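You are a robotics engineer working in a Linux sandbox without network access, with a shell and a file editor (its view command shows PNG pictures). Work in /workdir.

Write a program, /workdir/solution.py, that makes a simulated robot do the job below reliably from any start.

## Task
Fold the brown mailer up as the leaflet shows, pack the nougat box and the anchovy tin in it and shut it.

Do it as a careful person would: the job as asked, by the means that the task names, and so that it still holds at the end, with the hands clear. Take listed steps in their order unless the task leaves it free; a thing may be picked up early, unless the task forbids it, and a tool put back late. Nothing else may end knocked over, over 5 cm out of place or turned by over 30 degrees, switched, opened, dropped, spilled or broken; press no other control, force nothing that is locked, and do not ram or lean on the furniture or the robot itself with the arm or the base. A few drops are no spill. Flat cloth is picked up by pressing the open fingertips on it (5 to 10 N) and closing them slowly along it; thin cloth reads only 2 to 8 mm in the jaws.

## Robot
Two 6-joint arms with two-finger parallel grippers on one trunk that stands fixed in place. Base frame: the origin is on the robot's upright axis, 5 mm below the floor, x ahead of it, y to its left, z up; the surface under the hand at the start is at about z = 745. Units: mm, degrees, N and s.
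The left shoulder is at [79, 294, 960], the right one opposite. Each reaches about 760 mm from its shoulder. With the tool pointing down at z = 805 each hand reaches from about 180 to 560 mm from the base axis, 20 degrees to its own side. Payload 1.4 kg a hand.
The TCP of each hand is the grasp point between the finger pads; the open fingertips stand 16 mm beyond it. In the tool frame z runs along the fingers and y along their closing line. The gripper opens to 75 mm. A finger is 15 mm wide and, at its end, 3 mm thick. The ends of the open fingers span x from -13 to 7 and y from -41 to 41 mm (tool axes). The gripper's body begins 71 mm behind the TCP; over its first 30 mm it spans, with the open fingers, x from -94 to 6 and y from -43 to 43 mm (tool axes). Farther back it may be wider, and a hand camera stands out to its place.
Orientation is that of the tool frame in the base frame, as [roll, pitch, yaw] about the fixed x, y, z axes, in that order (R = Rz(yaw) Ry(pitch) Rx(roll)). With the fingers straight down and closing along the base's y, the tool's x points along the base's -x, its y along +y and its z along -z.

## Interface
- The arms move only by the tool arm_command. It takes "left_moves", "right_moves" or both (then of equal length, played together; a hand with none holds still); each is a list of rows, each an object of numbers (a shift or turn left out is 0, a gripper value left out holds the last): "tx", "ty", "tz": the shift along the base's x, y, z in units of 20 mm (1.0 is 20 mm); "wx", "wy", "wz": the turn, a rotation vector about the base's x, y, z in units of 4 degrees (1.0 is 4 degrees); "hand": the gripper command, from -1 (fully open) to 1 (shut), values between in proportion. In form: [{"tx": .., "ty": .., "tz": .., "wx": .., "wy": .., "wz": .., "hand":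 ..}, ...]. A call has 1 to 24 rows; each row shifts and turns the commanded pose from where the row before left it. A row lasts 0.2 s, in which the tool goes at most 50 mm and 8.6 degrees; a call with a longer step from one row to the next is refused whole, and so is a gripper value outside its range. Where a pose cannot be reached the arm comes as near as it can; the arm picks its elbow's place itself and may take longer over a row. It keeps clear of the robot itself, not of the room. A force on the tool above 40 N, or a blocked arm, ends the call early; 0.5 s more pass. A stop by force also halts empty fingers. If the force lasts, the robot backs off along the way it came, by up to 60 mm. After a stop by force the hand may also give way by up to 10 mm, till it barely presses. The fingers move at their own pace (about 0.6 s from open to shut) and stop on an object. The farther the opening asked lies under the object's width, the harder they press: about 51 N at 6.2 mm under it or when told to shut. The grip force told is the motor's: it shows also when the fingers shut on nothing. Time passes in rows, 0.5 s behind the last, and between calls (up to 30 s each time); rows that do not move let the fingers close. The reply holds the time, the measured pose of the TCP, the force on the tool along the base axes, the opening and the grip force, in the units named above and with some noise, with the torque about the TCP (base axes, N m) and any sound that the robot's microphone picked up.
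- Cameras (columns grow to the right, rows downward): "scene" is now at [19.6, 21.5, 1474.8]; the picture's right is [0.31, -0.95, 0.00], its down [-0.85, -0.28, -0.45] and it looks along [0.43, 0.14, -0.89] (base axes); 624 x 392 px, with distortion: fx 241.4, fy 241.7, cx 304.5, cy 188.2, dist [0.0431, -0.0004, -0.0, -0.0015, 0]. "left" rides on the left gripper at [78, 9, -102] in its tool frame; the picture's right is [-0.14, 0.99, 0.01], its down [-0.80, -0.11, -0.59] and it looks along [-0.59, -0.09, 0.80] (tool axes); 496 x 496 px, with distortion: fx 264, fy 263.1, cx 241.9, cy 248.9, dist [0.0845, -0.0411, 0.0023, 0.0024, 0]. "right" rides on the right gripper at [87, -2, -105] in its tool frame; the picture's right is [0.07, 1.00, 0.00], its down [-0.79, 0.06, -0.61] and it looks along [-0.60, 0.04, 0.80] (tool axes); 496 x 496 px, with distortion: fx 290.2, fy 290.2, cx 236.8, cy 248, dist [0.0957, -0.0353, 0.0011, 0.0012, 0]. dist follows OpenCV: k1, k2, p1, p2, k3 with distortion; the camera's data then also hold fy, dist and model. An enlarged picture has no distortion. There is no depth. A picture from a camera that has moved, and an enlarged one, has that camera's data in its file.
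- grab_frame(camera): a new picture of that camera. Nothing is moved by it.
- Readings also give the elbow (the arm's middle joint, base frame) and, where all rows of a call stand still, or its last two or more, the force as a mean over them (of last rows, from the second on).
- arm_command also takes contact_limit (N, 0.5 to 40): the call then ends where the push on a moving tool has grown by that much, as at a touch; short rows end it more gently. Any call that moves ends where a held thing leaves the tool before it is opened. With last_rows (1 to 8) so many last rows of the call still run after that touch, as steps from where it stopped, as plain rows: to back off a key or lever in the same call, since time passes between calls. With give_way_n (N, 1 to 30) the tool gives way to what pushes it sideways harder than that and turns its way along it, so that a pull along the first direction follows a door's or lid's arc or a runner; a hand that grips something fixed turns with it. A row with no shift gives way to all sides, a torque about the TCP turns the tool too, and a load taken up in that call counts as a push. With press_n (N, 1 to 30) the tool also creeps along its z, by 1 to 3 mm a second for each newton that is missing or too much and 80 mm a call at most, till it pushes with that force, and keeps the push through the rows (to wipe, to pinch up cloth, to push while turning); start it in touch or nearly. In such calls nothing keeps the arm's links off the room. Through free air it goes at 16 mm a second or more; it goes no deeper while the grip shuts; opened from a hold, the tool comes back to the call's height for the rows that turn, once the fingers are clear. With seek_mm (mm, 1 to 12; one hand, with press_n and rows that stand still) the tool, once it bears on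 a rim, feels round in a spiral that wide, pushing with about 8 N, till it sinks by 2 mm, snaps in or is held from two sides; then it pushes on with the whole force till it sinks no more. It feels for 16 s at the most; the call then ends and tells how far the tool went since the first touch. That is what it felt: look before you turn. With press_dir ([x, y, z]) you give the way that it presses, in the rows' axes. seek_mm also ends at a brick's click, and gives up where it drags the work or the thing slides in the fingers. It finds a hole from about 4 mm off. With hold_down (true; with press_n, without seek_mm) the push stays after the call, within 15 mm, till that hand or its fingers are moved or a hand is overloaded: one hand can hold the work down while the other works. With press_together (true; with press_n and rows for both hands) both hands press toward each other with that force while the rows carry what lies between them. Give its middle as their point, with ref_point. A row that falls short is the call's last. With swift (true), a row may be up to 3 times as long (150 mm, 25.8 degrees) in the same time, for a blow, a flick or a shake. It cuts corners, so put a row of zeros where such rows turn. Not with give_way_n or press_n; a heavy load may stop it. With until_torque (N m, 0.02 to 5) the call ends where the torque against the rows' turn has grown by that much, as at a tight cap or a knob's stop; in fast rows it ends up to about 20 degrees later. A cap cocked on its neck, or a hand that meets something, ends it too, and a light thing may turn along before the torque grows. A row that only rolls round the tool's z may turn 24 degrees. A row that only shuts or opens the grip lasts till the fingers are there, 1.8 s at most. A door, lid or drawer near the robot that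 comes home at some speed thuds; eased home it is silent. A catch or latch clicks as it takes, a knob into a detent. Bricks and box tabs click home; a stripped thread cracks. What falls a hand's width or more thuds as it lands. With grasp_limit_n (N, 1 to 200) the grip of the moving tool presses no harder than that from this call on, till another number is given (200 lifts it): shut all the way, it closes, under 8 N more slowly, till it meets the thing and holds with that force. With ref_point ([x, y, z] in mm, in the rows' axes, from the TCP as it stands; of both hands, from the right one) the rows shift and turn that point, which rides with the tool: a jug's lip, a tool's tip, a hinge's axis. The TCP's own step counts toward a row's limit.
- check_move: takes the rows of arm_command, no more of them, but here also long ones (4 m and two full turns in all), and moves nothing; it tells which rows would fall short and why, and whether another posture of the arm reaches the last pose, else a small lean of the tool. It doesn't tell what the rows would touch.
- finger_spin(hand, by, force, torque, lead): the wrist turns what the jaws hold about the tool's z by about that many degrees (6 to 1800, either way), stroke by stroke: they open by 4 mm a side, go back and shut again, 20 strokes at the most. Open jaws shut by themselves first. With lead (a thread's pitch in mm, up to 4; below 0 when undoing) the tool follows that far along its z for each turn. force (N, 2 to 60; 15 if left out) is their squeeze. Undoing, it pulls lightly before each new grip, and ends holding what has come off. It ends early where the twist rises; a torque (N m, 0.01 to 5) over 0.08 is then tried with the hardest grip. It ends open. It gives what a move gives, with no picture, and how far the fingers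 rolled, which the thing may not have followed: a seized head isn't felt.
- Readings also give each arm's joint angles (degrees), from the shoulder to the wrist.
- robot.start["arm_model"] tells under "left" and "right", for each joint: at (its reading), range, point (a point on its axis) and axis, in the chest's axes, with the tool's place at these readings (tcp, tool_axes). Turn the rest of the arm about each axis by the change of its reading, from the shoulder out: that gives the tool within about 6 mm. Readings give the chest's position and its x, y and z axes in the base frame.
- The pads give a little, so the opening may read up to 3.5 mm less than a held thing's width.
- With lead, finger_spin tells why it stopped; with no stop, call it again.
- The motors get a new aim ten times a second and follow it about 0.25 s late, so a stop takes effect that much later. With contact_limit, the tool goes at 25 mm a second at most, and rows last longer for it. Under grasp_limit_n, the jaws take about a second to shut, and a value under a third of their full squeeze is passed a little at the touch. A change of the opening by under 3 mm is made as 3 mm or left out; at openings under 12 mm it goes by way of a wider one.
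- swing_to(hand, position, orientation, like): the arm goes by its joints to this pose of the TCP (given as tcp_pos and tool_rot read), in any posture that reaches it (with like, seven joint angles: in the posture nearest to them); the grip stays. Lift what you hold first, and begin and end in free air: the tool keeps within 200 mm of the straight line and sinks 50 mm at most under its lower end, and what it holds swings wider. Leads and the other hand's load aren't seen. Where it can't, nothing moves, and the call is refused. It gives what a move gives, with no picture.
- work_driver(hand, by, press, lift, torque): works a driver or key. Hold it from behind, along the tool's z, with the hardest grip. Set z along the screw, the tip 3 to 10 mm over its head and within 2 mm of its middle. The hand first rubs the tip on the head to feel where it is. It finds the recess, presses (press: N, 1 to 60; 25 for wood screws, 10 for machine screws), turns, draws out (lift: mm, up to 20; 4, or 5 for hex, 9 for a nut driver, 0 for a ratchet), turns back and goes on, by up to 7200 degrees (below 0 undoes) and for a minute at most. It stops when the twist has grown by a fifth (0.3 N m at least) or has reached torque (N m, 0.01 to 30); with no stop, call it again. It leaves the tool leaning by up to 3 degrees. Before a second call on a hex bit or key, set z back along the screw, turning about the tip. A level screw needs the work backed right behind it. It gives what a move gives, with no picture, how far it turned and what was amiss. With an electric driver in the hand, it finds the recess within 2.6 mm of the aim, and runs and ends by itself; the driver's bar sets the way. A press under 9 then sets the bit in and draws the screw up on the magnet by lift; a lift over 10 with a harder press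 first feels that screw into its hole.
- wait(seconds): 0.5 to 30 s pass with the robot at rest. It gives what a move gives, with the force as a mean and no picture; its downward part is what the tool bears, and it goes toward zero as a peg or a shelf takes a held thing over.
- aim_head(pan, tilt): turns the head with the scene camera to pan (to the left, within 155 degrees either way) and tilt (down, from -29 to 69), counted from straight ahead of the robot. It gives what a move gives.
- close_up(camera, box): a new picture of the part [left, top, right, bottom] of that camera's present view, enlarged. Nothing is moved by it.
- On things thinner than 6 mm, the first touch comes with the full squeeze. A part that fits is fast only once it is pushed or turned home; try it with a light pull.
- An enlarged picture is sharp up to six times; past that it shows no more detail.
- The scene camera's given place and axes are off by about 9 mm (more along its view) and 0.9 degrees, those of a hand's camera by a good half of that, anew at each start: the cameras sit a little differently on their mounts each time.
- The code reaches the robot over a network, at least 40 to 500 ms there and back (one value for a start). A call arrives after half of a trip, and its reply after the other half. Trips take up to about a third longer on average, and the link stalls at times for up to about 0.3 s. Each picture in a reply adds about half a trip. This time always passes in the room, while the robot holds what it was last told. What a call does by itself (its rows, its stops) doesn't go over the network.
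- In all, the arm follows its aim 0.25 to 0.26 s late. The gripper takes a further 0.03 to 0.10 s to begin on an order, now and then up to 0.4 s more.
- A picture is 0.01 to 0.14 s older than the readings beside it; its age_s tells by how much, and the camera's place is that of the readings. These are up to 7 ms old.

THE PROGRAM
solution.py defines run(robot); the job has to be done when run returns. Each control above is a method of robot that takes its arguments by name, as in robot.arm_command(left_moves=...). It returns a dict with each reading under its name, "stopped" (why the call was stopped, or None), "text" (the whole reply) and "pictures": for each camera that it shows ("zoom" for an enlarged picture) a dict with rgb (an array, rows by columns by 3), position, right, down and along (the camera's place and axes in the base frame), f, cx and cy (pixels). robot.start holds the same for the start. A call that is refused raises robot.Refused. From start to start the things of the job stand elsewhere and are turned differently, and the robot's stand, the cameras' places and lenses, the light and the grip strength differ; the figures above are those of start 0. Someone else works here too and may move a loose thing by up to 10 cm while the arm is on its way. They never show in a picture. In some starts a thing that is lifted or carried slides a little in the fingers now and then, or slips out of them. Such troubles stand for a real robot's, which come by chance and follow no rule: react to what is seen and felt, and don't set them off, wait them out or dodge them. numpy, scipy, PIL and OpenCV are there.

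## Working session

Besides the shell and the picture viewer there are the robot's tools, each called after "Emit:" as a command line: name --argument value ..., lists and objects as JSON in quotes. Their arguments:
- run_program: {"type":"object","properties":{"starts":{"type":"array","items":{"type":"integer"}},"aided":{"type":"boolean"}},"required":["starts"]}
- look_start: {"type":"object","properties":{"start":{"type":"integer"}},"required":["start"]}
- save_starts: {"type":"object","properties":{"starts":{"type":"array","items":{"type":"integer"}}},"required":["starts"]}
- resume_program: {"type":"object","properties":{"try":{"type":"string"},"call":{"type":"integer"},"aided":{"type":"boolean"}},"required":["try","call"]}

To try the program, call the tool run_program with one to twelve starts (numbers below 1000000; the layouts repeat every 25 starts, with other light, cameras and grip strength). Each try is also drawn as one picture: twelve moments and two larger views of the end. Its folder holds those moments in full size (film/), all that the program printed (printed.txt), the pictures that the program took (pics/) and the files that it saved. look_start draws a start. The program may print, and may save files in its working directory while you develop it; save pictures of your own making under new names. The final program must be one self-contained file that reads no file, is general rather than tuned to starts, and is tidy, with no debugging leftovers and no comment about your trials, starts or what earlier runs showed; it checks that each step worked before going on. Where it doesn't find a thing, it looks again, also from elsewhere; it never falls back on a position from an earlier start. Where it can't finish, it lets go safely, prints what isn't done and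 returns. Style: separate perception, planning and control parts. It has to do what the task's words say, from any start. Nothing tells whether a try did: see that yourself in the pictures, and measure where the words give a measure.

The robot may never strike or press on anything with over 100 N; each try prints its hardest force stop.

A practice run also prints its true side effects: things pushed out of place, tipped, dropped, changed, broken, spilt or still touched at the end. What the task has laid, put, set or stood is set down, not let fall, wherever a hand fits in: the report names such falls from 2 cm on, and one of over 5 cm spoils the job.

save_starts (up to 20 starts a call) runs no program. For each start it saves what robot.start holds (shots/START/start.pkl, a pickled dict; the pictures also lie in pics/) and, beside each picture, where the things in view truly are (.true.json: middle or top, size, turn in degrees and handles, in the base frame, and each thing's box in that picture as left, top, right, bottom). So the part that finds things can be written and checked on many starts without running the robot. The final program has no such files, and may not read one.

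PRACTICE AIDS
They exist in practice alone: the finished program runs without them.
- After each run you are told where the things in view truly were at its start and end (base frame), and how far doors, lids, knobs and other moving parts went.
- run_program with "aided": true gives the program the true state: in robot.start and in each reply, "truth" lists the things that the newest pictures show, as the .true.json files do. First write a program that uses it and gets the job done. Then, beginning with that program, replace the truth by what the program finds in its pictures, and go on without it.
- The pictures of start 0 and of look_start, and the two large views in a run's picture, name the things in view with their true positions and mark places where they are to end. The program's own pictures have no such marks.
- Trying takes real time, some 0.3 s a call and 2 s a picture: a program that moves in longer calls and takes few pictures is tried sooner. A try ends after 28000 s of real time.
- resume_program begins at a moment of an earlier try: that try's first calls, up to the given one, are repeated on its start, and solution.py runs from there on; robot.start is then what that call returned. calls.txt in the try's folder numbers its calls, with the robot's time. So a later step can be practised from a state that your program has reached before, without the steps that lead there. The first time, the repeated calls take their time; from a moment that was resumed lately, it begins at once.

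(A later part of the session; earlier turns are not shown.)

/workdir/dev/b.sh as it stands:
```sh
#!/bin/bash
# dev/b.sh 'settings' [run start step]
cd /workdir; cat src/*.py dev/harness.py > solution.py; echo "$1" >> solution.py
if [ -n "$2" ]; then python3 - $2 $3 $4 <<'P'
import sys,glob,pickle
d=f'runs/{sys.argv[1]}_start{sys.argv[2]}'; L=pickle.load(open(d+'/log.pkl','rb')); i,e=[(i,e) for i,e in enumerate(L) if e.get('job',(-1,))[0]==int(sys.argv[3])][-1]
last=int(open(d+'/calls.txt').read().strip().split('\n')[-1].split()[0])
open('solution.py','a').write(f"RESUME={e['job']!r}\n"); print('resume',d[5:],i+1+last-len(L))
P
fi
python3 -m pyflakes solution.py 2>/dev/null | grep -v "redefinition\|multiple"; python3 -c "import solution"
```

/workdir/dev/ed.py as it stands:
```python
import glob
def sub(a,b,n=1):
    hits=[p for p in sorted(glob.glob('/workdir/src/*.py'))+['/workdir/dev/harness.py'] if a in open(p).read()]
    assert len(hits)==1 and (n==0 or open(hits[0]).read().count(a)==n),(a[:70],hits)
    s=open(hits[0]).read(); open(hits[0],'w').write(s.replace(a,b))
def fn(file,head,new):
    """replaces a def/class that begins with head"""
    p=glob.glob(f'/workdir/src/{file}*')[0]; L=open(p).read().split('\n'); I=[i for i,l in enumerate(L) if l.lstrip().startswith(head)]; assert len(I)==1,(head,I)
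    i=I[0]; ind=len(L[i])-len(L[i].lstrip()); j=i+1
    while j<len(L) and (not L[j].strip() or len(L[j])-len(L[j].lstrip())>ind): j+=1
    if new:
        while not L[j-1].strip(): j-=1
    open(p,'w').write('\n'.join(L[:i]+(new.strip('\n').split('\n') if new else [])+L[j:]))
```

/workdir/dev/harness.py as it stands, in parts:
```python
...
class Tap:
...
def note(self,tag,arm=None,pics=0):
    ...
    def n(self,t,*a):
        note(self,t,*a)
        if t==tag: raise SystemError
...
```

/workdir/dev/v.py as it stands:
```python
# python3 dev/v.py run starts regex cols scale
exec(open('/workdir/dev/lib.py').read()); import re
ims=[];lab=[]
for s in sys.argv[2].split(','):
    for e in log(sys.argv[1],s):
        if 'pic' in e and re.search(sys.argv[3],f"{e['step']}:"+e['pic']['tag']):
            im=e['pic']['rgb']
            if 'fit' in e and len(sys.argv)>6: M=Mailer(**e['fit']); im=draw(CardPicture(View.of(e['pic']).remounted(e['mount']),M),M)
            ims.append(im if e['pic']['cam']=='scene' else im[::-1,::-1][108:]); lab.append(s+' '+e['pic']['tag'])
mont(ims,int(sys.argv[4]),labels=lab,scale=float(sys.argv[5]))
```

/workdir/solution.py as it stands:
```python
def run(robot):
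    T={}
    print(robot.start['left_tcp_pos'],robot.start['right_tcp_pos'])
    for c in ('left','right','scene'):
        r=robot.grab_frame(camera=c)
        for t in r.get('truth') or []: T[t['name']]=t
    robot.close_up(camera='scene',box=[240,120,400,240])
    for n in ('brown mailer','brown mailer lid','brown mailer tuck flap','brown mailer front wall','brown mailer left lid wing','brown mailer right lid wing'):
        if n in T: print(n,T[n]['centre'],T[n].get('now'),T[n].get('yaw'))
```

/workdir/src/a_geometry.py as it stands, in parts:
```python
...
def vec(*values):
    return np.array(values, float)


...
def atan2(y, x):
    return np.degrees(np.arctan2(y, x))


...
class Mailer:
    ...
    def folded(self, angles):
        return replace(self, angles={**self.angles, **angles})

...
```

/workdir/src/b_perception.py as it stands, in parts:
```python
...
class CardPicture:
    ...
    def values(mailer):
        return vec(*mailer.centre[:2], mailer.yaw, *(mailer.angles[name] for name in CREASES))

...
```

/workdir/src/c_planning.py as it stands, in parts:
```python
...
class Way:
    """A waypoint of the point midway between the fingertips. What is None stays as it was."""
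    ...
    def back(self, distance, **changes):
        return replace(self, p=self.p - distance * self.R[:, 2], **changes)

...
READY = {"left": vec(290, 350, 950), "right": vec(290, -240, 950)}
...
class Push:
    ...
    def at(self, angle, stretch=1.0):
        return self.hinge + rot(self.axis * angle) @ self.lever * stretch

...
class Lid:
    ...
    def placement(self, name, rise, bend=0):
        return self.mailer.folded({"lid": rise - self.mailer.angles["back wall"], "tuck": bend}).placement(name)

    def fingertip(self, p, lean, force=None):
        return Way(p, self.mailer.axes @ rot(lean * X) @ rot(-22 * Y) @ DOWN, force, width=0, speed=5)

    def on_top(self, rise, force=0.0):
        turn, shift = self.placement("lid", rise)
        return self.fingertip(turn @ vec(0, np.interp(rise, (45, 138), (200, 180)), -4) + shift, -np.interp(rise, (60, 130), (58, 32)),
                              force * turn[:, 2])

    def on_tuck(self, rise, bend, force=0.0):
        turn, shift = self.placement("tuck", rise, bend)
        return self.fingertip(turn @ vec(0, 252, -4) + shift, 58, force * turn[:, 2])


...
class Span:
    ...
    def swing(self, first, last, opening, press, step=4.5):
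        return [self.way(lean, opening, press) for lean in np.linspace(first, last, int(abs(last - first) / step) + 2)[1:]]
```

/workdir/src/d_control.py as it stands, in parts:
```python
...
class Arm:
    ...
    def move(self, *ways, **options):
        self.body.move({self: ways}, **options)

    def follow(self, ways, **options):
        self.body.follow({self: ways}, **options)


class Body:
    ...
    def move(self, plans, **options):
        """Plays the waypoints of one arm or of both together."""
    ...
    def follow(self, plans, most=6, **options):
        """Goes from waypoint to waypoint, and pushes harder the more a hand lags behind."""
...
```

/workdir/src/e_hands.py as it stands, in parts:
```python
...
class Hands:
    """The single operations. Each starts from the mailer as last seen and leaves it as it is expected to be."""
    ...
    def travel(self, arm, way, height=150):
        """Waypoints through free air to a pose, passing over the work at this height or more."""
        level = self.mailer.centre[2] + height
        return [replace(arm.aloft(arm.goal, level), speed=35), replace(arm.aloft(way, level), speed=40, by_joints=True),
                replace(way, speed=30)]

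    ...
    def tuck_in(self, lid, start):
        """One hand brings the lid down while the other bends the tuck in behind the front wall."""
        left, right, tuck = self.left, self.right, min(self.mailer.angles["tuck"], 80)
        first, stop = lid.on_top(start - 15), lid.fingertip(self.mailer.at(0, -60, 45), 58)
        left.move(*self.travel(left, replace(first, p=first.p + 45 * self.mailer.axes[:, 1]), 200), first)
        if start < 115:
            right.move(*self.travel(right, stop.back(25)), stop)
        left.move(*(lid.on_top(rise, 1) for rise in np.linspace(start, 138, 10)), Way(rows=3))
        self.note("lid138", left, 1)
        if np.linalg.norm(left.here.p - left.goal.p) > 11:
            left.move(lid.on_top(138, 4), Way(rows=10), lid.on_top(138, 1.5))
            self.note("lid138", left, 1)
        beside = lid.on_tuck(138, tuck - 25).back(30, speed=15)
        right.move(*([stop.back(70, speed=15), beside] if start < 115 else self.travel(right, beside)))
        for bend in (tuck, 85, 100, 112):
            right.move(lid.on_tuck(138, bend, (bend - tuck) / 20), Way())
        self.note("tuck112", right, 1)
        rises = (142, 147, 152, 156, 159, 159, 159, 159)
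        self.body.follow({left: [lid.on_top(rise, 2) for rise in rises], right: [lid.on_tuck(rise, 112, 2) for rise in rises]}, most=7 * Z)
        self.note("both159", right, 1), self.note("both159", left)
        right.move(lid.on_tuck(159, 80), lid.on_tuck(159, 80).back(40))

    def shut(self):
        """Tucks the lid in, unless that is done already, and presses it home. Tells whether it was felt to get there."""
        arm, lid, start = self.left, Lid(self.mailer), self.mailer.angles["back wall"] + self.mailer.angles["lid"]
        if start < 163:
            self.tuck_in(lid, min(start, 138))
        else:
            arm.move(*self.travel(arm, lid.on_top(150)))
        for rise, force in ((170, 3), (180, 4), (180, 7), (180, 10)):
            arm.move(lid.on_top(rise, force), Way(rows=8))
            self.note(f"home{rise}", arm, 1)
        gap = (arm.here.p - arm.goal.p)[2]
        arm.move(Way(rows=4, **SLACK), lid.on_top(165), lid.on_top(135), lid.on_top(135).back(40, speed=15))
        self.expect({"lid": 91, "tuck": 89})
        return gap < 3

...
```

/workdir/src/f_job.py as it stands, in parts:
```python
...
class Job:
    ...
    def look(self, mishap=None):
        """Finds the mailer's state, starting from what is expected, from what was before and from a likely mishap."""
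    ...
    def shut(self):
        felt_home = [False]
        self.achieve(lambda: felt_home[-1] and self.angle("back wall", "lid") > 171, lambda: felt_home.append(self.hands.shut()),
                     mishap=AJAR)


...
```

```bash
cd /workdir && cut -c1-150 runs/093_start7005/out.txt | head -60
```

```text
== 12 shut the lid #0 t1376 cpu0
LOOK #1 t1376 q0.81 428 -4 2 (+1 +2 +1 +1) fw=91 bw=92
LOOK #2 t1376 q0.80 428 -4 2 (+1 +2 +1 +1)
. lid138 #5 t1387 l e[-14 1 1] F[0 -1 -1] w0.0 | 427 -6 1 bw=91 fw=91 lbe=90 liw=87 llw=90 low=90 lwt=93 l=47 riw=86 rlw=92 row=90 rwt=93 t=59
. lid138 #7 t1390 l e[-15 -1 0] F[0 -1 -1] w0.0 | 427 -6 1
. tuck112 #13 t1401 r e[-3 -3 2] F[0 2 -1] w0.0 | 426 -1 0 l=52 t=87
rise146 t88 clear-14 z17 fwy-54 l[1. 1.] -2 r[-1. 4.]
rise150 t88 clear-15 z8 fwy-54 l[2. 1.] -2 r[-2. 4.]
rise156 t87 clear-16 z-3 fwy-54 l[2. -0.] -2 r[-2. 3.]
rise159 t86 clear-16 z-10 fwy-54 l[2. 0.] -2 r[-3. 3.]
rise162 t85 clear-17 z-16 fwy-54 l[2. -0.] -2 r[-3. 3.]
rise162 t85 clear-17 z-17 fwy-54 l[2. -0.] -2 r[-3. 2.]
rise163 t84 clear-17 z-18 fwy-54 l[2. -1.] -2 r[-3. 1.]
rise163 t84 clear-17 z-18 fwy-54 l[2. -1.] -2 r[-3. 1.]
. both159 #30 t1410 r e[-3 -3 1] F[0 2 -2] w0.0 | 426 0 0 l=72 t=84
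. both159 #31 t1410 l e[-15 2 -1] F[0 -1 -2] w0.0
. home170 #33 t1416 l e[-15 3 -1] F[0 -1 -3] w0.0 | 426 0 0 l=81 t=67
. home180 #35 t1419 l e[-15 4 3] F[0 0 -4] w0.0 | 426 0 0 l=85 t=56
. home180 #37 t1422 l e[-16 5 2] F[0 0 -7] w0.0 | 426 0 0 t=54
. home180 #39 t1424 l e[-16 5 1] F[0 0 -10] w0.0 | 426 0 0 t=50
LOOK #42 t1433 q0.81 428 1 1 (+1 +2 +1 +1) t=57(54)
. lid138 #45 t1444 l e[-14 0 2] F[0 -1 -1] w0.0 | 427 -1 0 l=49 t=54
. lid138 #47 t1447 l e[-15 -3 0] F[0 -1 -1] w0.0 | 427 -1 0
. tuck112 #53 t1458 r e[-1 -4 2] F[0 3 -1] w0.0 | 427 -1 0 l=51 t=94
rise145 t93 clear-10 z16 fwy-52 l[-0. 0.] -2 r[-2. 4.]
rise150 t91 clear-13 z6 fwy-51 l[1. -0.] -2 r[-2. 4.]
rise155 t89 clear-14 z-4 fwy-51 l[1. -1.] -2 r[-3. 3.]
rise160 t86 clear-16 z-12 fwy-50 l[2. -1.] -2 r[-4. 2.]
rise163 t85 clear-16 z-18 fwy-48 l[3. -1.] -2 r[-3. -0.]
rise163 t85 clear-16 z-18 fwy-48 l[3. -1.] -2 r[-3. 1.]
rise164 t84 clear-17 z-19 fwy-48 l[3. -2.] -2 r[-3. 1.]
rise164 t84 clear-17 z-19 fwy-48 l[3. -2.] -2 r[-3. 1.]
. both159 #70 t1467 r e[-3 -3 1] F[0 2 -2] w0.0 | 426 5 -1 l=72 t=84
. both159 #71 t1467 l e[-14 3 -2] F[0 -1 -2] w0.0
. home170 #73 t1473 l e[-15 3 -2] F[0 -1 -3] w0.0 | 426 5 -1 l=82 t=67
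. home180 #75 t1476 l e[-15 4 3] F[0 0 -4] w0.0 | 426 5 -1 l=85 t=56
. home180 #77 t1478 l e[-15 5 2] F[0 0 -7] w0.0 | 426 5 -1 t=51
. home180 #79 t1481 l e[-16 5 1] F[0 0 -10] w0.0 | 426 5 -1 t=48
LOOK #82 t1490 q0.79 427 7 0 (+1 +2 +1 +1)
. lid138 #86 t1501 l e[-13 -1 1] F[0 -1 -1] w0.0 | 426 5 -1 l=50 t=54
. lid138 #88 t1504 l e[-16 -4 -2] F[0 -1 -1] w0.0 | 426 5 -1 l=51
. tuck112 #94 t1515 r e[-4 -4 1] F[0 3 -1] w0.0 | 426 7 -1 l=54 t=88
rise146 t87 clear-15 z16 fwy-45 l[-1. 0.] -1 r[-2. 6.]
rise152 t86 clear-17 z6 fwy-44 l[-1. 0.] -1 r[-2. 5.]
rise157 t85 clear-17 z-6 fwy-43 l[-1. -0.] -2 r[-3. 3.]
rise161 t85 clear-17 z-13 fwy-43 l[-1. -0.] -2 r[-3. 3.]
rise163 t84 clear-17 z-19 fwy-42 l[0. -1.] -2 r[-3. 0.]
rise163 t84 clear-17 z-19 fwy-42 l[0. -1.] -2 r[-3. -0.]
rise163 t84 clear-17 z-19 fwy-42 l[0. -1.] -2 r[-3. -0.]
rise163 t84 clear-17 z-19 fwy-42 l[0. -1.] -2 r[-3. -0.]
. both159 #111 t1524 r e[-3 -3 0] F[0 2 -2] w0.0 | 427 11 -1 lfe=90 l=72 t=84
. both159 #112 t1524 l e[-14 0 -1] F[0 -1 -2] w0.0
. home170 #114 t1530 l e[-14 1 -3] F[0 -1 -3] w0.0 | 427 11 -1 l=82 t=67
. home180 #116 t1533 l e[-14 2 4] F[0 0 -4] w0.0 | 427 11 -1 l=85 t=57
. home180 #118 t1536 l e[-14 2 2] F[0 0 -7] w0.0 | 427 11 -1 t=53
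. home180 #120 t1538 l e[-15 3 1] F[0 0 -10] w0.0 | 427 11 -1 t=49
LOOK #123 t1547 q0.81 427 13 0 (+0 +2 +1 +1)
EXC Trouble('it did not take') ['f:2239', 'shut:2109', 'achieve:1832']
```

```bash
cd /workdir && sed -n 203,217p src/a_geometry.py | cut -c1-170; sed -n 1,45p src/a_geometry.py | grep -n "^def \|^[A-Z]"; sed -n '/^class Way/,/^def on_side/p' src/c_planning.py; python3 - <<'P'
exec(open('/workdir/dev/ed.py').read())
sub('''    def on_tuck(self, rise, bend, force=0.0):
        turn, shift = self.placement("tuck", rise, bend)
        return self.fingertip(turn @ vec(0, 252, -4) + shift, 58, force * turn[:, 2])
''','''    def bracing(self, rise, force=0.0, off=0.0, width=72):
        """Open jaws, with one fingertip on the lid and the other behind the back wall, or off it by some degrees."""
        top = self.on_top(rise, force)
        _, across, up = (self.mailer.at(0, 57, 49) - top.p) @ self.mailer.axes
        way = self.fingertip(top.p, np.degrees(np.arctan2(up, across)) + off, top.force)
        return replace(way, p=top.p + (np.hypot(across, up) - width / 2) * way.R[:, 1], width=width)

    def on_tuck(self, rise, bend, force=0.0):
        turn, shift = self.placement("tuck", rise, bend)
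        return self.fingertip(turn @ vec(0, np.interp(rise, (150, 159), (257, 252)), -4) + shift, 58, force * turn[:, 2])
''')
sub('''        beside = lid.on_tuck(138, tuck - 25)''','''        left.move(lid.bracing(138, 1, 18), Way(rows=2), lid.bracing(138, 1))
        self.note("braced", left, 1)
        beside = lid.on_tuck(138, tuck - 25)''')
sub('''        self.body.follow({left: [lid.on_top(rise, 2) for rise in rises], right: [lid.on_tuck(rise, 112, 2) for rise in rises]}, most=7 * Z)
''','''        self.body.follow({left: [lid.bracing(rise, 2) for rise in rises], right: [lid.on_tuck(rise, 112, 2) for rise in rises]},
                         most=vec(0, 3, 7))
''')
sub('''        right.move(lid.on_tuck(159, 80), lid.on_tuck(159, 80).back(40))
''','''        right.move(lid.on_tuck(159, 80), lid.on_tuck(159, 80).back(40))
        left.move(lid.bracing(163, 2), lid.bracing(163, 2, 18), lid.on_top(163, 2))
''')
sub('''"""One hand brings the lid down while the other bends the tuck in behind the front wall."""''','''"""One hand brings the lid down and keeps the box from sliding off, while the other bends the tuck in behind the front wall."""''')
P
cat >> dev/harness.py <<'P'
def relook(**a):
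    s=Job.shut
    def f(j):
        for arm in j.body.arms.values(): j.body.swing(arm,READY[arm.hand])
        j.hands.mailer=j.mailer=j.mailer.folded(a); j.look(); j.look(); s(j)
    Job.shut=f
P
dev/b.sh 'watch_tuck(); relook(lid=47,tuck=62)' 090 7005 12
```

```text
    def both_y(half):
        return half + [(x, -y) for x, y in reversed(half)]

    notch = [(11 * cos(a), 115 - 11 * sin(a)) for a in (0, 30, 60, 90)]
    corner = [(53.1 + 24 * cos(a), 250.3 + 24 * sin(a)) for a in (0, 22.5, 45, 67.5, 90)]
    ear = [(90, 57.2), (136, 57.2), (139, 61), (139, 97.3), (115, 111.1), (90, 113.2)]
    wing = [(81.7, 117.9), (89.7, 119.2), (96, 121.8), (107, 128.8), (116, 137.7), (124, 147.9),
            (133.2, 162), (133.2, 195.1), (81.7, 212.5)]
    inner = both_y([(161, -51), (219, -48.3), (219, -38.5), (221.7, -37.2), (221.7, -20), (219, -18.2)])
    panels = {
        "base": panel(None, (0, 0), Y, both_x([(93.2, -54), (93.2, 54)])),
        "front wall": panel("base", (0, 54), Y, both_x([(90, 54), (90, 115)] + notch), (1, -1)),
        "back wall": panel("base", (0, 54), Y, both_x([(90, 54), (90, 115)])),
        "lid": panel("back wall", (0, 115), Y, both_x([(81.7, 115), (81.7, 219.7)])),
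        "tuck": panel("lid", (0, 219.7), Y, both_x([(77.1, 219.7)] + corner)),
3:Lengths are in mm, angles in degrees, forces in N and torques in N m.
4:The parts are: geometry and models, perception, planning, control, and the job itself.
22:X, Y, Z = np.eye(3)
23:DOWN = np.diag([-1.0, 1.0, -1.0])
24:SIDE = {"left": 1, "right": -1}
25:OTHER = {"left": "right", "right": "left"}
28:def vec(*values):
32:def unit(v):
36:def sin(angle):
40:def cos(angle):
44:def atan2(y, x):
class Way:
    """A waypoint of the point midway between the fingertips. What is None stays as it was."""
    p: np.ndarray = None
    R: np.ndarray = None
    force: np.ndarray = None  # what the hand is to exert there
    torque: np.ndarray = None
    width: float = None
    speed: float = 25  # mm a row
    turn: float = 6  # degrees a row
    rows: int = 1
    by_joints: bool = False

    def back(self, distance, **changes):
        return replace(self, p=self.p - distance * self.R[:, 2], **changes)

    def above(self, height, **changes):
        return replace(self, p=self.p + height * Z, **changes)


SLACK = dict(force=np.zeros(3), torque=np.zeros(3))
READY = {"left": vec(290, 350, 950), "right": vec(290, -240, 950)}

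WALLS_UP = {"front wall": 90, "back wall": 87, "lid": -44}
HALF_ROLLED = {"outer wall": 52, "wall top": 50, "inner wall": 60}
AJAR = {"lid": 52, "tuck": 68}
ROLLED = {"outer wall": 90, "wall top": 90, "inner wall": 89, "front ear": 90, "back ear": 90}


def on_side(side, angles):
resume 090_start7005 770
```

Emit:
resume_program --try "089_start7005" --call 694 --aided true

```text
start 7005: the program ran to its end; ended at 1559 s after 129 calls; force stops 0; side effects: none; picture: runs/094_start7005/film.png
truly, at the start (base frame, mm): brown mailer middle [450.0, -121.0, 748.0], turned -107.0 degrees; nougat box middle [595.0, 167.0, 755.0], turned 126.0 degrees; brown mailer inside top [454.0, -122.0, 750.0], turned -107.0 degrees; anchovy tin middle [374.0, -380.0, 756.0], turned -35.0 degrees; brown mailer right inner wall middle [394.0, -304.0, 748.0], turned to 0.0 degrees (shut 90.0, open 0.0); brown mailer right wall top middle [404.0, -272.0, 748.0], turned to 0.0 degrees (shut 90.0, open 0.0); brown mailer right outer wall middle [414.0, -240.0, 748.0], turned to -0.0 degrees (shut 90.0, open 0.0); brown mailer right front ear middle [337.0, -205.0, 748.0], turned to -0.0 degrees (shut 90.0, open 0.0); brown mailer right back ear middle [496.0, -254.0, 748.0], turned to -0.0 degrees (shut 90.0, open 0.0); brown mailer front wall middle [370.0, -96.0, 748.0], turned to 0.0 degrees (shut 90.0, open 0.0); brown mailer right lid wing middle [580.0, -270.0, 748.0], turned to 0.0 degrees (shut 90.0, open 0.0); brown mailer back wall middle [531.0, -146.0, 748.0], turned to -0.0 degrees (shut 90.0, open 0.0); piston middle [388.0, 671.0, 771.0], turned -46.0 degrees; brown mailer lid middle [610.0, -170.0, 748.0], turned to -0.0 degrees (shut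 90.0, open 0.0); steel barrel middle [528.0, 643.0, 792.0], turned -44.0 degrees; mailer leaflet middle [636.0, -547.0, 879.0], turned -113.0 degrees
truly, at the end (base frame, mm): brown mailer middle [445.0, -117.0, 748.0], turned 2.0 degrees; nougat box middle [448.0, -111.0, 758.0], turned -178.0 degrees; brown mailer inside top [445.0, -113.0, 750.0], turned 2.0 degrees; anchovy tin middle [447.0, -109.0, 776.0], turned 2.0 degrees; brown mailer left lid wing middle [363.0, -121.0, 827.0], turned to 90.0 degrees (shut 90.0, open 0.0); brown mailer tuck flap middle [447.0, -169.0, 869.0], turned to 58.5 degrees (shut 90.0, open 0.0); brown mailer left wall top middle [355.0, -120.0, 809.0], turned to 92.7 degrees (shut 90.0, open 0.0); brown mailer left outer wall middle [352.0, -120.0, 779.0], turned to 89.6 degrees (shut 90.0, open 0.0); brown mailer left inner wall middle [359.0, -120.0, 779.0], turned to 86.6 degrees (shut 90.0, open 0.0); brown mailer lid middle [445.0, -104.0, 843.0], turned to 48.1 degrees (shut 90.0, open 0.0); brown mailer left back ear middle [354.0, -90.0, 777.0], turned to 89.5 degrees (shut 90.0, open 0.0); brown mailer front wall middle [447.0, -170.0, 778.0], turned to 90.4 degrees (shut 90.0, open 0.0); brown mailer back wall middle [443.0, -63.0, 779.0], turned to 91.2 degrees (shut 90.0, open 0.0); brown mailer right lid wing middle [526.0, -116.0, 827.0], turned to 92.1 degrees (shut 90.0, open 0.0); brown mailer right wall top middle [535.0, -113.0, 809.0], turned to 92.8 degrees (shut 90.0, open 0.0); brown mailer right outer wall middle [538.0, -113.0, 779.0], turned to 89.6 degrees (shut 90.0, open 0.0)
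truly, parts that move: brown mailer right inner wall turns from 90 (shut) to 0 (open) degrees: 0 at the start, 0 to 86.6 on the way, 86.6 at the end; brown mailer right wall top turns from 90 (shut) to 0 (open) degrees: 0 at the start, 0 to 92.8 on the way, 92.8 at the end; brown mailer right outer wall turns from 90 (shut) to 0 (open) degrees: -0 at the start, -0 to 89.6 on the way, 89.6 at the end; brown mailer right front ear turns from 90 (shut) to 0 (open) degrees: -0 at the start, -0 to -0 on the way, -0 at the end; brown mailer right back ear turns from 90 (shut) to 0 (open) degrees: -0 at the start, -0 to -0 on the way, -0 at the end; brown mailer front wall turns from 90 (shut) to 0 (open) degrees: 0 at the start, 0 to 91.1 on the way, 90.4 at the end; brown mailer right lid wing turns from 90 (shut) to 0 (open) degrees: 0 at the start, 0 to 92.2 on the way, 92.1 at the end; brown mailer back wall turns from 90 (shut) to 0 (open) degrees: -0 at the start, -0 to 91.3 on the way, 91.2 at the end
```

```bash
cd /workdir && cut -c1-150 runs/094_start7005/out.txt | head -44; python3 dev/v.py 094 7005 '^12:(.*braced|.*tuck112|.*both159|.*home170)' 4 0.65
```

```text
== 12 shut the lid #0 t1376 cpu0
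LOOK #3 t1378 q0.80 428 -4 2 (+1 +2 +1 +1) fw=91 bw=92
LOOK #4 t1378 q0.80 428 -4 2 (+1 +2 +1 +1)
. lid138 #7 t1388 l e[-3 -1 -1] F[0 -1 -1] w0.0 | 427 -6 1 bw=91 fw=91 lbe=90 lfe=90 liw=87 llw=90 low=90 lwt=93 l=49 riw=86 rlw=92 row=90 rwt=93 t=59
. braced #9 t1392 l e[-5 5 -8] F[0 -1 -1] w72.4 | 427 -7 2 l=52
. tuck112 #15 t1403 r e[-1 -1 -1] F[0 2 -1] w0.0 | 427 -5 1 t=99
rise148 t100 clear-5 z7 fwy-59 l[-0. -3.] -1 r[-0. 0.]
rise151 t99 clear-6 z1 fwy-59 l[-0. -1.] -1 r[-0. 1.]
rise151 t99 clear-6 z1 fwy-59 l[3. 2.] -1 r[-2. 2.]
rise156 t96 clear-8 z-8 fwy-58 l[-0. 1.] -1 r[-2. 2.]
rise159 t95 clear-9 z-12 fwy-58 l[0. 1.] -1 r[-3. 2.]
rise159 t95 clear-9 z-13 fwy-58 l[0. 0.] -1 r[-3. 2.]
rise161 t93 clear-10 z-16 fwy-57 l[0. -1.] -1 r[-3. -0.]
rise161 t93 clear-10 z-16 fwy-57 l[0. -1.] -1 r[-3. -0.]
. both159 #32 t1411 r e[1 -3 0] F[0 3 -1] w0.0 | 427 -4 1 l=70 t=93
. both159 #33 t1411 l e[-2 0 -1] F[0 -1 -1] w72.4
. home170 #36 t1421 l e[-1 6 -4] F[0 -1 -3] w0.0 | 430 -43 1 t=67
. home180 #38 t1424 l e[0 6 1] F[0 0 -4] w0.0 | 430 -43 1 l=84 t=65
. home180 #40 t1426 l e[-1 7 0] F[0 0 -7] w0.0 | 430 -43 1 t=63
. home180 #42 t1429 l e[-1 7 -1] F[0 0 -10] w0.0 | 430 -43 1 t=58
LOOK #45 t1438 q0.85 433 -44 2 (+2 +2 +1 +1) bw=89(91) l=51(48) t=57
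. lid138 #49 t1449 l e[-3 -1 -1] F[0 -1 -1] w0.0 | 431 -46 1 l=48
. braced #51 t1453 l e[-5 6 -9] F[0 -1 -1] w72.0 | 431 -46 2 l=51
. tuck112 #57 t1463 r e[-1 0 0] F[0 3 -1] w0.0 | 431 -45 1 bw=90 t=104
rise148 t102 clear-3 z5 fwy-98 l[1. -4.] -1 r[-1. -1.]
rise152 t102 clear-4 z-0 fwy-98 l[1. -2.] -1 r[-1. -1.]
rise150 t102 clear-3 z2 fwy-98 l[1. 1.] -1 r[-3. 2.]
rise150 t103 clear-2 z3 fwy-99 l[2. 4.] -1 r[-4. 3.]
rise150 t103 clear-2 z3 fwy-99 l[3. 6.] -2 r[-5. 1.]
rise150 t103 clear-2 z3 fwy-99 l[3. 6.] -2 r[-5. 1.]
rise150 t103 clear-2 z3 fwy-99 l[3. 6.] -3 r[-4. 1.]
rise150 t103 clear-2 z3 fwy-99 l[3. 6.] -4 r[-4. 2.]
. both159 #74 t1472 r e[4 -4 2] F[0 4 0] w0.0 | 432 -45 1 bw=91 l=58
. both159 #75 t1472 l e[-1 3 6] F[0 -2 -4] w71.9
. home170 #78 t1482 l e[-1 6 -4] F[0 -1 -3] w0.0 | 436 -75 4 l=73 t=67
. home180 #80 t1484 l e[-1 7 1] F[0 0 -4] w0.0 | 436 -75 4 l=84 t=62
. home180 #82 t1487 l e[-2 8 1] F[0 0 -7] w0.0 | 436 -75 4 t=59
. home180 #84 t1490 l e[-2 8 -1] F[0 0 -10] w0.0 | 436 -75 4
LOOK #87 t1498 q0.82 442 -79 3 (+4 +2 +1 +1) bw=91 t=62(59)
. lid138 #91 t1510 l e[-2 -2 0] F[0 -1 -1] w0.0 | 438 -81 2 l=48
. braced #93 t1513 l e[-5 7 -9] F[0 -1 -1] w71.6 | 438 -82 2 l=52
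. tuck112 #99 t1523 r e[-1 0 -1] F[0 2 -1] w0.0 | 438 -80 2 t=102
rise148 t101 clear-4 z7 fwy-133 l[1. -2.] -2 r[0. -0.]
rise151 t100 clear-5 z1 fwy-133 l[1. -2.] -1 r[-1. -1.]
```

```bash
cd /workdir && sed -n '/^def jacobian/,/^def [a-i,k-z]/p' src/a_geometry.py | head -14; grep -n "^FINGERTIP\|^JOINT_STIFF" src/a_geometry.py; python3 - <<'P'
exec(open('/workdir/dev/ed.py').read())
sub('''        way = self.fingertip(top.p, np.degrees(np.arctan2(up, across)) + off, top.force)
        return replace(way, p=top.p + (np.hypot(across, up) - width / 2) * way.R[:, 1], width=width)
''','''        way = self.fingertip(top.p, atan2(up, across) + off, top.force)
        lever = (np.hypot(across, up) - width / 2) * way.R[:, 1]
        return replace(way, p=top.p + lever, torque=np.cross(top.force, lever) / 1000, width=width, turn=4)
''')
sub('''(257, 252)), -4) + shift''','''(257, 252)), 3) + shift''')
sub('''        left.move(lid.bracing(138, 1, 18), Way(rows=2), lid.bracing(138, 1))
''','''        left.move(lid.bracing(135, 1, 18), Way(rows=2), lid.bracing(135, 1), Way(rows=2))
''')
sub('''left: [lid.bracing(rise, 2) for rise in rises]''','''left: [lid.bracing(rise - 2, 2) for rise in rises]''')
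sub('''rises = (142, 147, 152, 156, 159, 159, 159, 159)''','''rises = (142, 146, 149, 152, 156, 160, 160, 160)''')
sub('''        right.move(lid.on_tuck(159, 80), lid.on_tuck(159, 80).back(40))
        left.move(lid.bracing(163, 2), lid.bracing(163, 2, 18), lid.on_top(163, 2))
''','''        right.move(lid.on_tuck(159, 70), lid.on_tuck(159, 70).back(40))
''')
sub('''beside = lid.on_tuck(138, tuck - 25)''','''beside = lid.on_tuck(138, tuck - 35)''')
sub('''            arm.move(*self.travel(arm, lid.on_top(150)))''','''            arm.move(*self.travel(arm, lid.bracing(150, off=18)))''')
sub('''            arm.move(lid.on_top(rise, force), Way(rows=8))''','''            arm.move(lid.bracing(rise, force), Way(rows=8))''')
sub('''lid.on_top(165), lid.on_top(135), lid.on_top(135).back(40, speed=15))''','''lid.bracing(165, off=18), lid.bracing(135, off=25), lid.bracing(135, off=25).back(40, speed=15))''')
P
dev/b.sh 'watch_tuck(); relook(lid=47,tuck=62)' 090 7005 12
```

```text
def jacobian(hand, q):
    """Its transpose turns a force and torque at the fingertips into joint torques."""
    p, R, joints = arm_chain(hand, q)
    tip = p + R @ FINGERTIP
    return np.array([np.r_[np.cross(axis, tip - at) / 1000, axis] for at, axis in joints]).T


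def hand_bulges(hand, q):
82:JOINT_STIFFNESS = vec(80, 80, 80, 10, 10, 10)  # N m per radian
86:FINGERTIP = vec(0, 0, 16)  # from the TCP, in tool axes
resume 090_start7005 770
```

Emit:
resume_program --try "089_start7005" --call 694 --aided true

```text
start 7005: the program ran to its end; ended at 1438 s after 45 calls; force stops 0; side effects: none; picture: runs/095_start7005/film.png
truly, at the start (base frame, mm): brown mailer middle [450.0, -121.0, 748.0], turned -107.0 degrees; nougat box middle [595.0, 167.0, 755.0], turned 126.0 degrees; brown mailer inside top [454.0, -122.0, 750.0], turned -107.0 degrees; anchovy tin middle [374.0, -380.0, 756.0], turned -35.0 degrees; brown mailer right inner wall middle [394.0, -304.0, 748.0], turned to 0.0 degrees (shut 90.0, open 0.0); brown mailer right wall top middle [404.0, -272.0, 748.0], turned to 0.0 degrees (shut 90.0, open 0.0); brown mailer right outer wall middle [414.0, -240.0, 748.0], turned to -0.0 degrees (shut 90.0, open 0.0); brown mailer right front ear middle [337.0, -205.0, 748.0], turned to -0.0 degrees (shut 90.0, open 0.0); brown mailer right back ear middle [496.0, -254.0, 748.0], turned to -0.0 degrees (shut 90.0, open 0.0); brown mailer front wall middle [370.0, -96.0, 748.0], turned to 0.0 degrees (shut 90.0, open 0.0); brown mailer right lid wing middle [580.0, -270.0, 748.0], turned to 0.0 degrees (shut 90.0, open 0.0); brown mailer back wall middle [531.0, -146.0, 748.0], turned to -0.0 degrees (shut 90.0, open 0.0); piston middle [388.0, 671.0, 771.0], turned -46.0 degrees; brown mailer lid middle [610.0, -170.0, 748.0], turned to -0.0 degrees (shut 90.0, open 0.0); steel barrel middle [528.0, 643.0, 792.0], turned -44.0 degrees; mailer leaflet middle [636.0, -547.0, 879.0],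 turned -113.0 degrees
truly, at the end (base frame, mm): brown mailer middle [428.0, -6.0, 748.0], turned 1.0 degrees; brown mailer left wall top middle [337.0, -8.0, 809.0], turned to 92.8 degrees (shut 90.0, open 0.0); brown mailer front wall middle [428.0, -61.0, 778.0], turned to 89.4 degrees (shut 90.0, open 0.0); brown mailer tuck flap middle [428.0, -58.0, 777.0], turned to 88.1 degrees (shut 90.0, open 0.0); brown mailer left lid wing middle [346.0, -6.0, 784.0], turned to 90.1 degrees (shut 90.0, open 0.0); brown mailer left outer wall middle [334.0, -8.0, 779.0], turned to 89.6 degrees (shut 90.0, open 0.0); brown mailer left inner wall middle [341.0, -8.0, 779.0], turned to 86.6 degrees (shut 90.0, open 0.0); brown mailer lid middle [428.0, -6.0, 807.0], turned to 91.5 degrees (shut 90.0, open 0.0); brown mailer left back ear middle [337.0, 22.0, 777.0], turned to 89.5 degrees (shut 90.0, open 0.0); brown mailer right front ear middle [518.0, -36.0, 777.0], turned to 89.5 degrees (shut 90.0, open 0.0); brown mailer right wall top middle [518.0, -5.0, 809.0], turned to 92.8 degrees (shut 90.0, open 0.0); brown mailer back wall middle [427.0, 47.0, 779.0], turned to 91.0 degrees (shut 90.0, open 0.0); brown mailer right lid wing middle [509.0, -4.0, 784.0], turned to 92.2 degrees (shut 90.0, open 0.0); brown mailer right inner wall middle [514.0, -5.0, 779.0], turned to 86.5 degrees (shut 90.0, open 0.0); brown mailer right outer wall middle [521.0, -5.0, 779.0], turned to 89.6 degrees (shut 90.0, open 0.0); piston middle [388.0, 671.0, 771.0], turned -46.0 degrees
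truly, parts that move: brown mailer right inner wall turns from 90 (shut) to 0 (open) degrees: 0 at the start, 0 to 86.5 on the way, 86.5 at the end; brown mailer right wall top turns from 90 (shut) to 0 (open) degrees: 0 at the start, 0 to 92.8 on the way, 92.8 at the end; brown mailer right outer wall turns from 90 (shut) to 0 (open) degrees: -0 at the start, -0 to 89.6 on the way, 89.6 at the end; brown mailer right front ear turns from 90 (shut) to 0 (open) degrees: -0 at the start, -0 to 89.5 on the way, 89.5 at the end; brown mailer right back ear turns from 90 (shut) to 0 (open) degrees: -0 at the start, -0 to -0 on the way, -0 at the end; brown mailer front wall turns from 90 (shut) to 0 (open) degrees: 0 at the start, 0 to 90.7 on the way, 89.4 at the end; brown mailer right lid wing turns from 90 (shut) to 0 (open) degrees: 0 at the start, 0 to 92.2 on the way, 92.2 at the end; brown mailer back wall turns from 90 (shut) to 0 (open) degrees: -0 at the start, -0 to 91.2 on the way, 91 at the end
```

```bash
cd /workdir && cut -c1-150 runs/095_start7005/out.txt | head -30; python3 dev/v.py 095 7005 '^12:(.*braced|.*both159|.*home180)' 5 0.5
```

```text
== 12 shut the lid #0 t1376 cpu0
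LOOK #3 t1378 q0.80 428 -4 2 (+1 +2 +1 +1) fw=91 bw=92
LOOK #4 t1378 q0.80 428 -4 2 (+1 +2 +1 +1)
. lid138 #7 t1388 l e[-3 -1 -1] F[0 -1 -1] w0.0 | 427 -6 1 bw=91 fw=91 lbe=90 lfe=90 liw=87 llw=90 low=90 lwt=93 l=48 riw=86 rlw=92 row=90 rwt=93 t=59
. braced #9 t1393 l e[-3 1 -4] F[0 -1 -1] w72.2 | 427 -7 1
. tuck112 #15 t1404 r e[-1 -2 -1] F[0 2 -1] w0.0 | 427 -5 1 l=51 t=110
rise146 t109 clear4 z8 fwy-58 l[1. -3.] -1 r[-1. -0.]
rise150 t109 clear3 z0 fwy-58 l[1. -3.] -1 r[-1. -1.]
rise153 t109 clear3 z-4 fwy-58 l[1. -3.] -1 r[-1. -1.]
rise155 t109 clear4 z-8 fwy-58 l[1. -2.] -1 r[-1. -2.]
rise157 t109 clear4 z-12 fwy-58 l[1. 0.] -1 r[-1. -1.]
rise160 t109 clear4 z-17 fwy-57 l[1. 0.] -1 r[-0. -0.]
rise160 t109 clear4 z-17 fwy-57 l[1. 0.] -1 r[-0. 0.]
rise160 t109 clear4 z-17 fwy-57 l[1. 0.] -1 r[-0. 0.]
. both159 #32 t1412 r e[0 0 0] F[0 2 0] w0.0 | 427 -4 1 l=69
. both159 #33 t1412 l e[-1 1 0] F[0 -1 -1] w72.2
. home170 #35 t1418 l e[0 0 -1] F[0 -1 -3] w72.2 | 428 -6 1 l=81 t=98
. home180 #37 t1421 l e[0 2 -3] F[0 0 -4] w72.2 | 428 -6 1 l=92 t=88
. home180 #39 t1424 l e[-1 3 -3] F[0 0 -7] w72.4 | 428 -6 1
. home180 #41 t1426 l e[-2 3 -5] F[0 0 -10] w72.4 | 428 -6 1
LOOK #44 t1435 q0.85 428 -4 2 (+0 +2 +1 +1) fw=90 l=87(92) t=88
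DONE
```

View /workdir/dev/m.png

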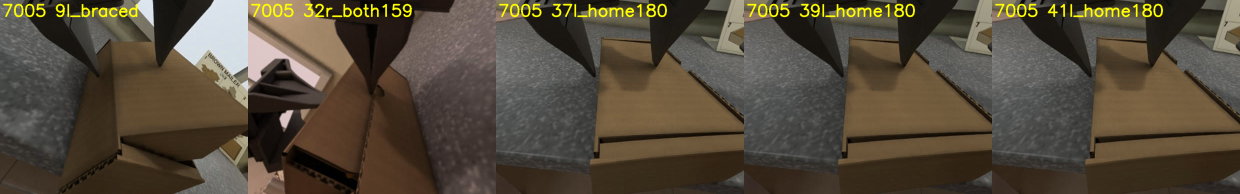

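```bash
cd /workdir && python3 - <<'P'
exec(open('/workdir/dev/ed.py').read())
sub('''(257, 252)), 3) + shift''','''(257, 252)), 7) + shift''')
sub('''    def on_tuck(self, rise, bend, force=0.0):
''','''    def on_tuck(self, rise, bend, force=0.0):
        """The aim lies a little beyond the tuck, since the box gives."""
''')
sub('''beside = lid.on_tuck(138, tuck - 35)''','''beside = lid.on_tuck(138, tuck - 40)''')
sub('''        right.move(lid.on_tuck(159, 70), lid.on_tuck(159, 70).back(40))
''','''        right.move(lid.on_tuck(160, 65), lid.on_tuck(160, 65).back(40))
''')
sub('''lambda: felt_home.append(self.hands.shut()),
                     mishap=AJAR)''','''lambda: felt_home.append(self.hands.shut()), 5,
                     mishap=AJAR)''')
P
cat >> dev/harness.py <<'P'
def spoil_first():
    t=Hands.tuck_in; o=Lid.on_tuck; n=[0]
    def f(h,lid,start):
        n[0]+=1
        if n[0]==1 and int(h.mailer.centre[2]*10)%2: print('SPOIL'); Lid.on_tuck=lambda s,r,b,force=0.:o(s,r,min(b,70),0.)
        try: t(h,lid,start)
        finally: Lid.on_tuck=o
    Hands.tuck_in=f
P
dev/b.sh 'watch_tuck(); spoil_first()'
```

```text
(no output)
```

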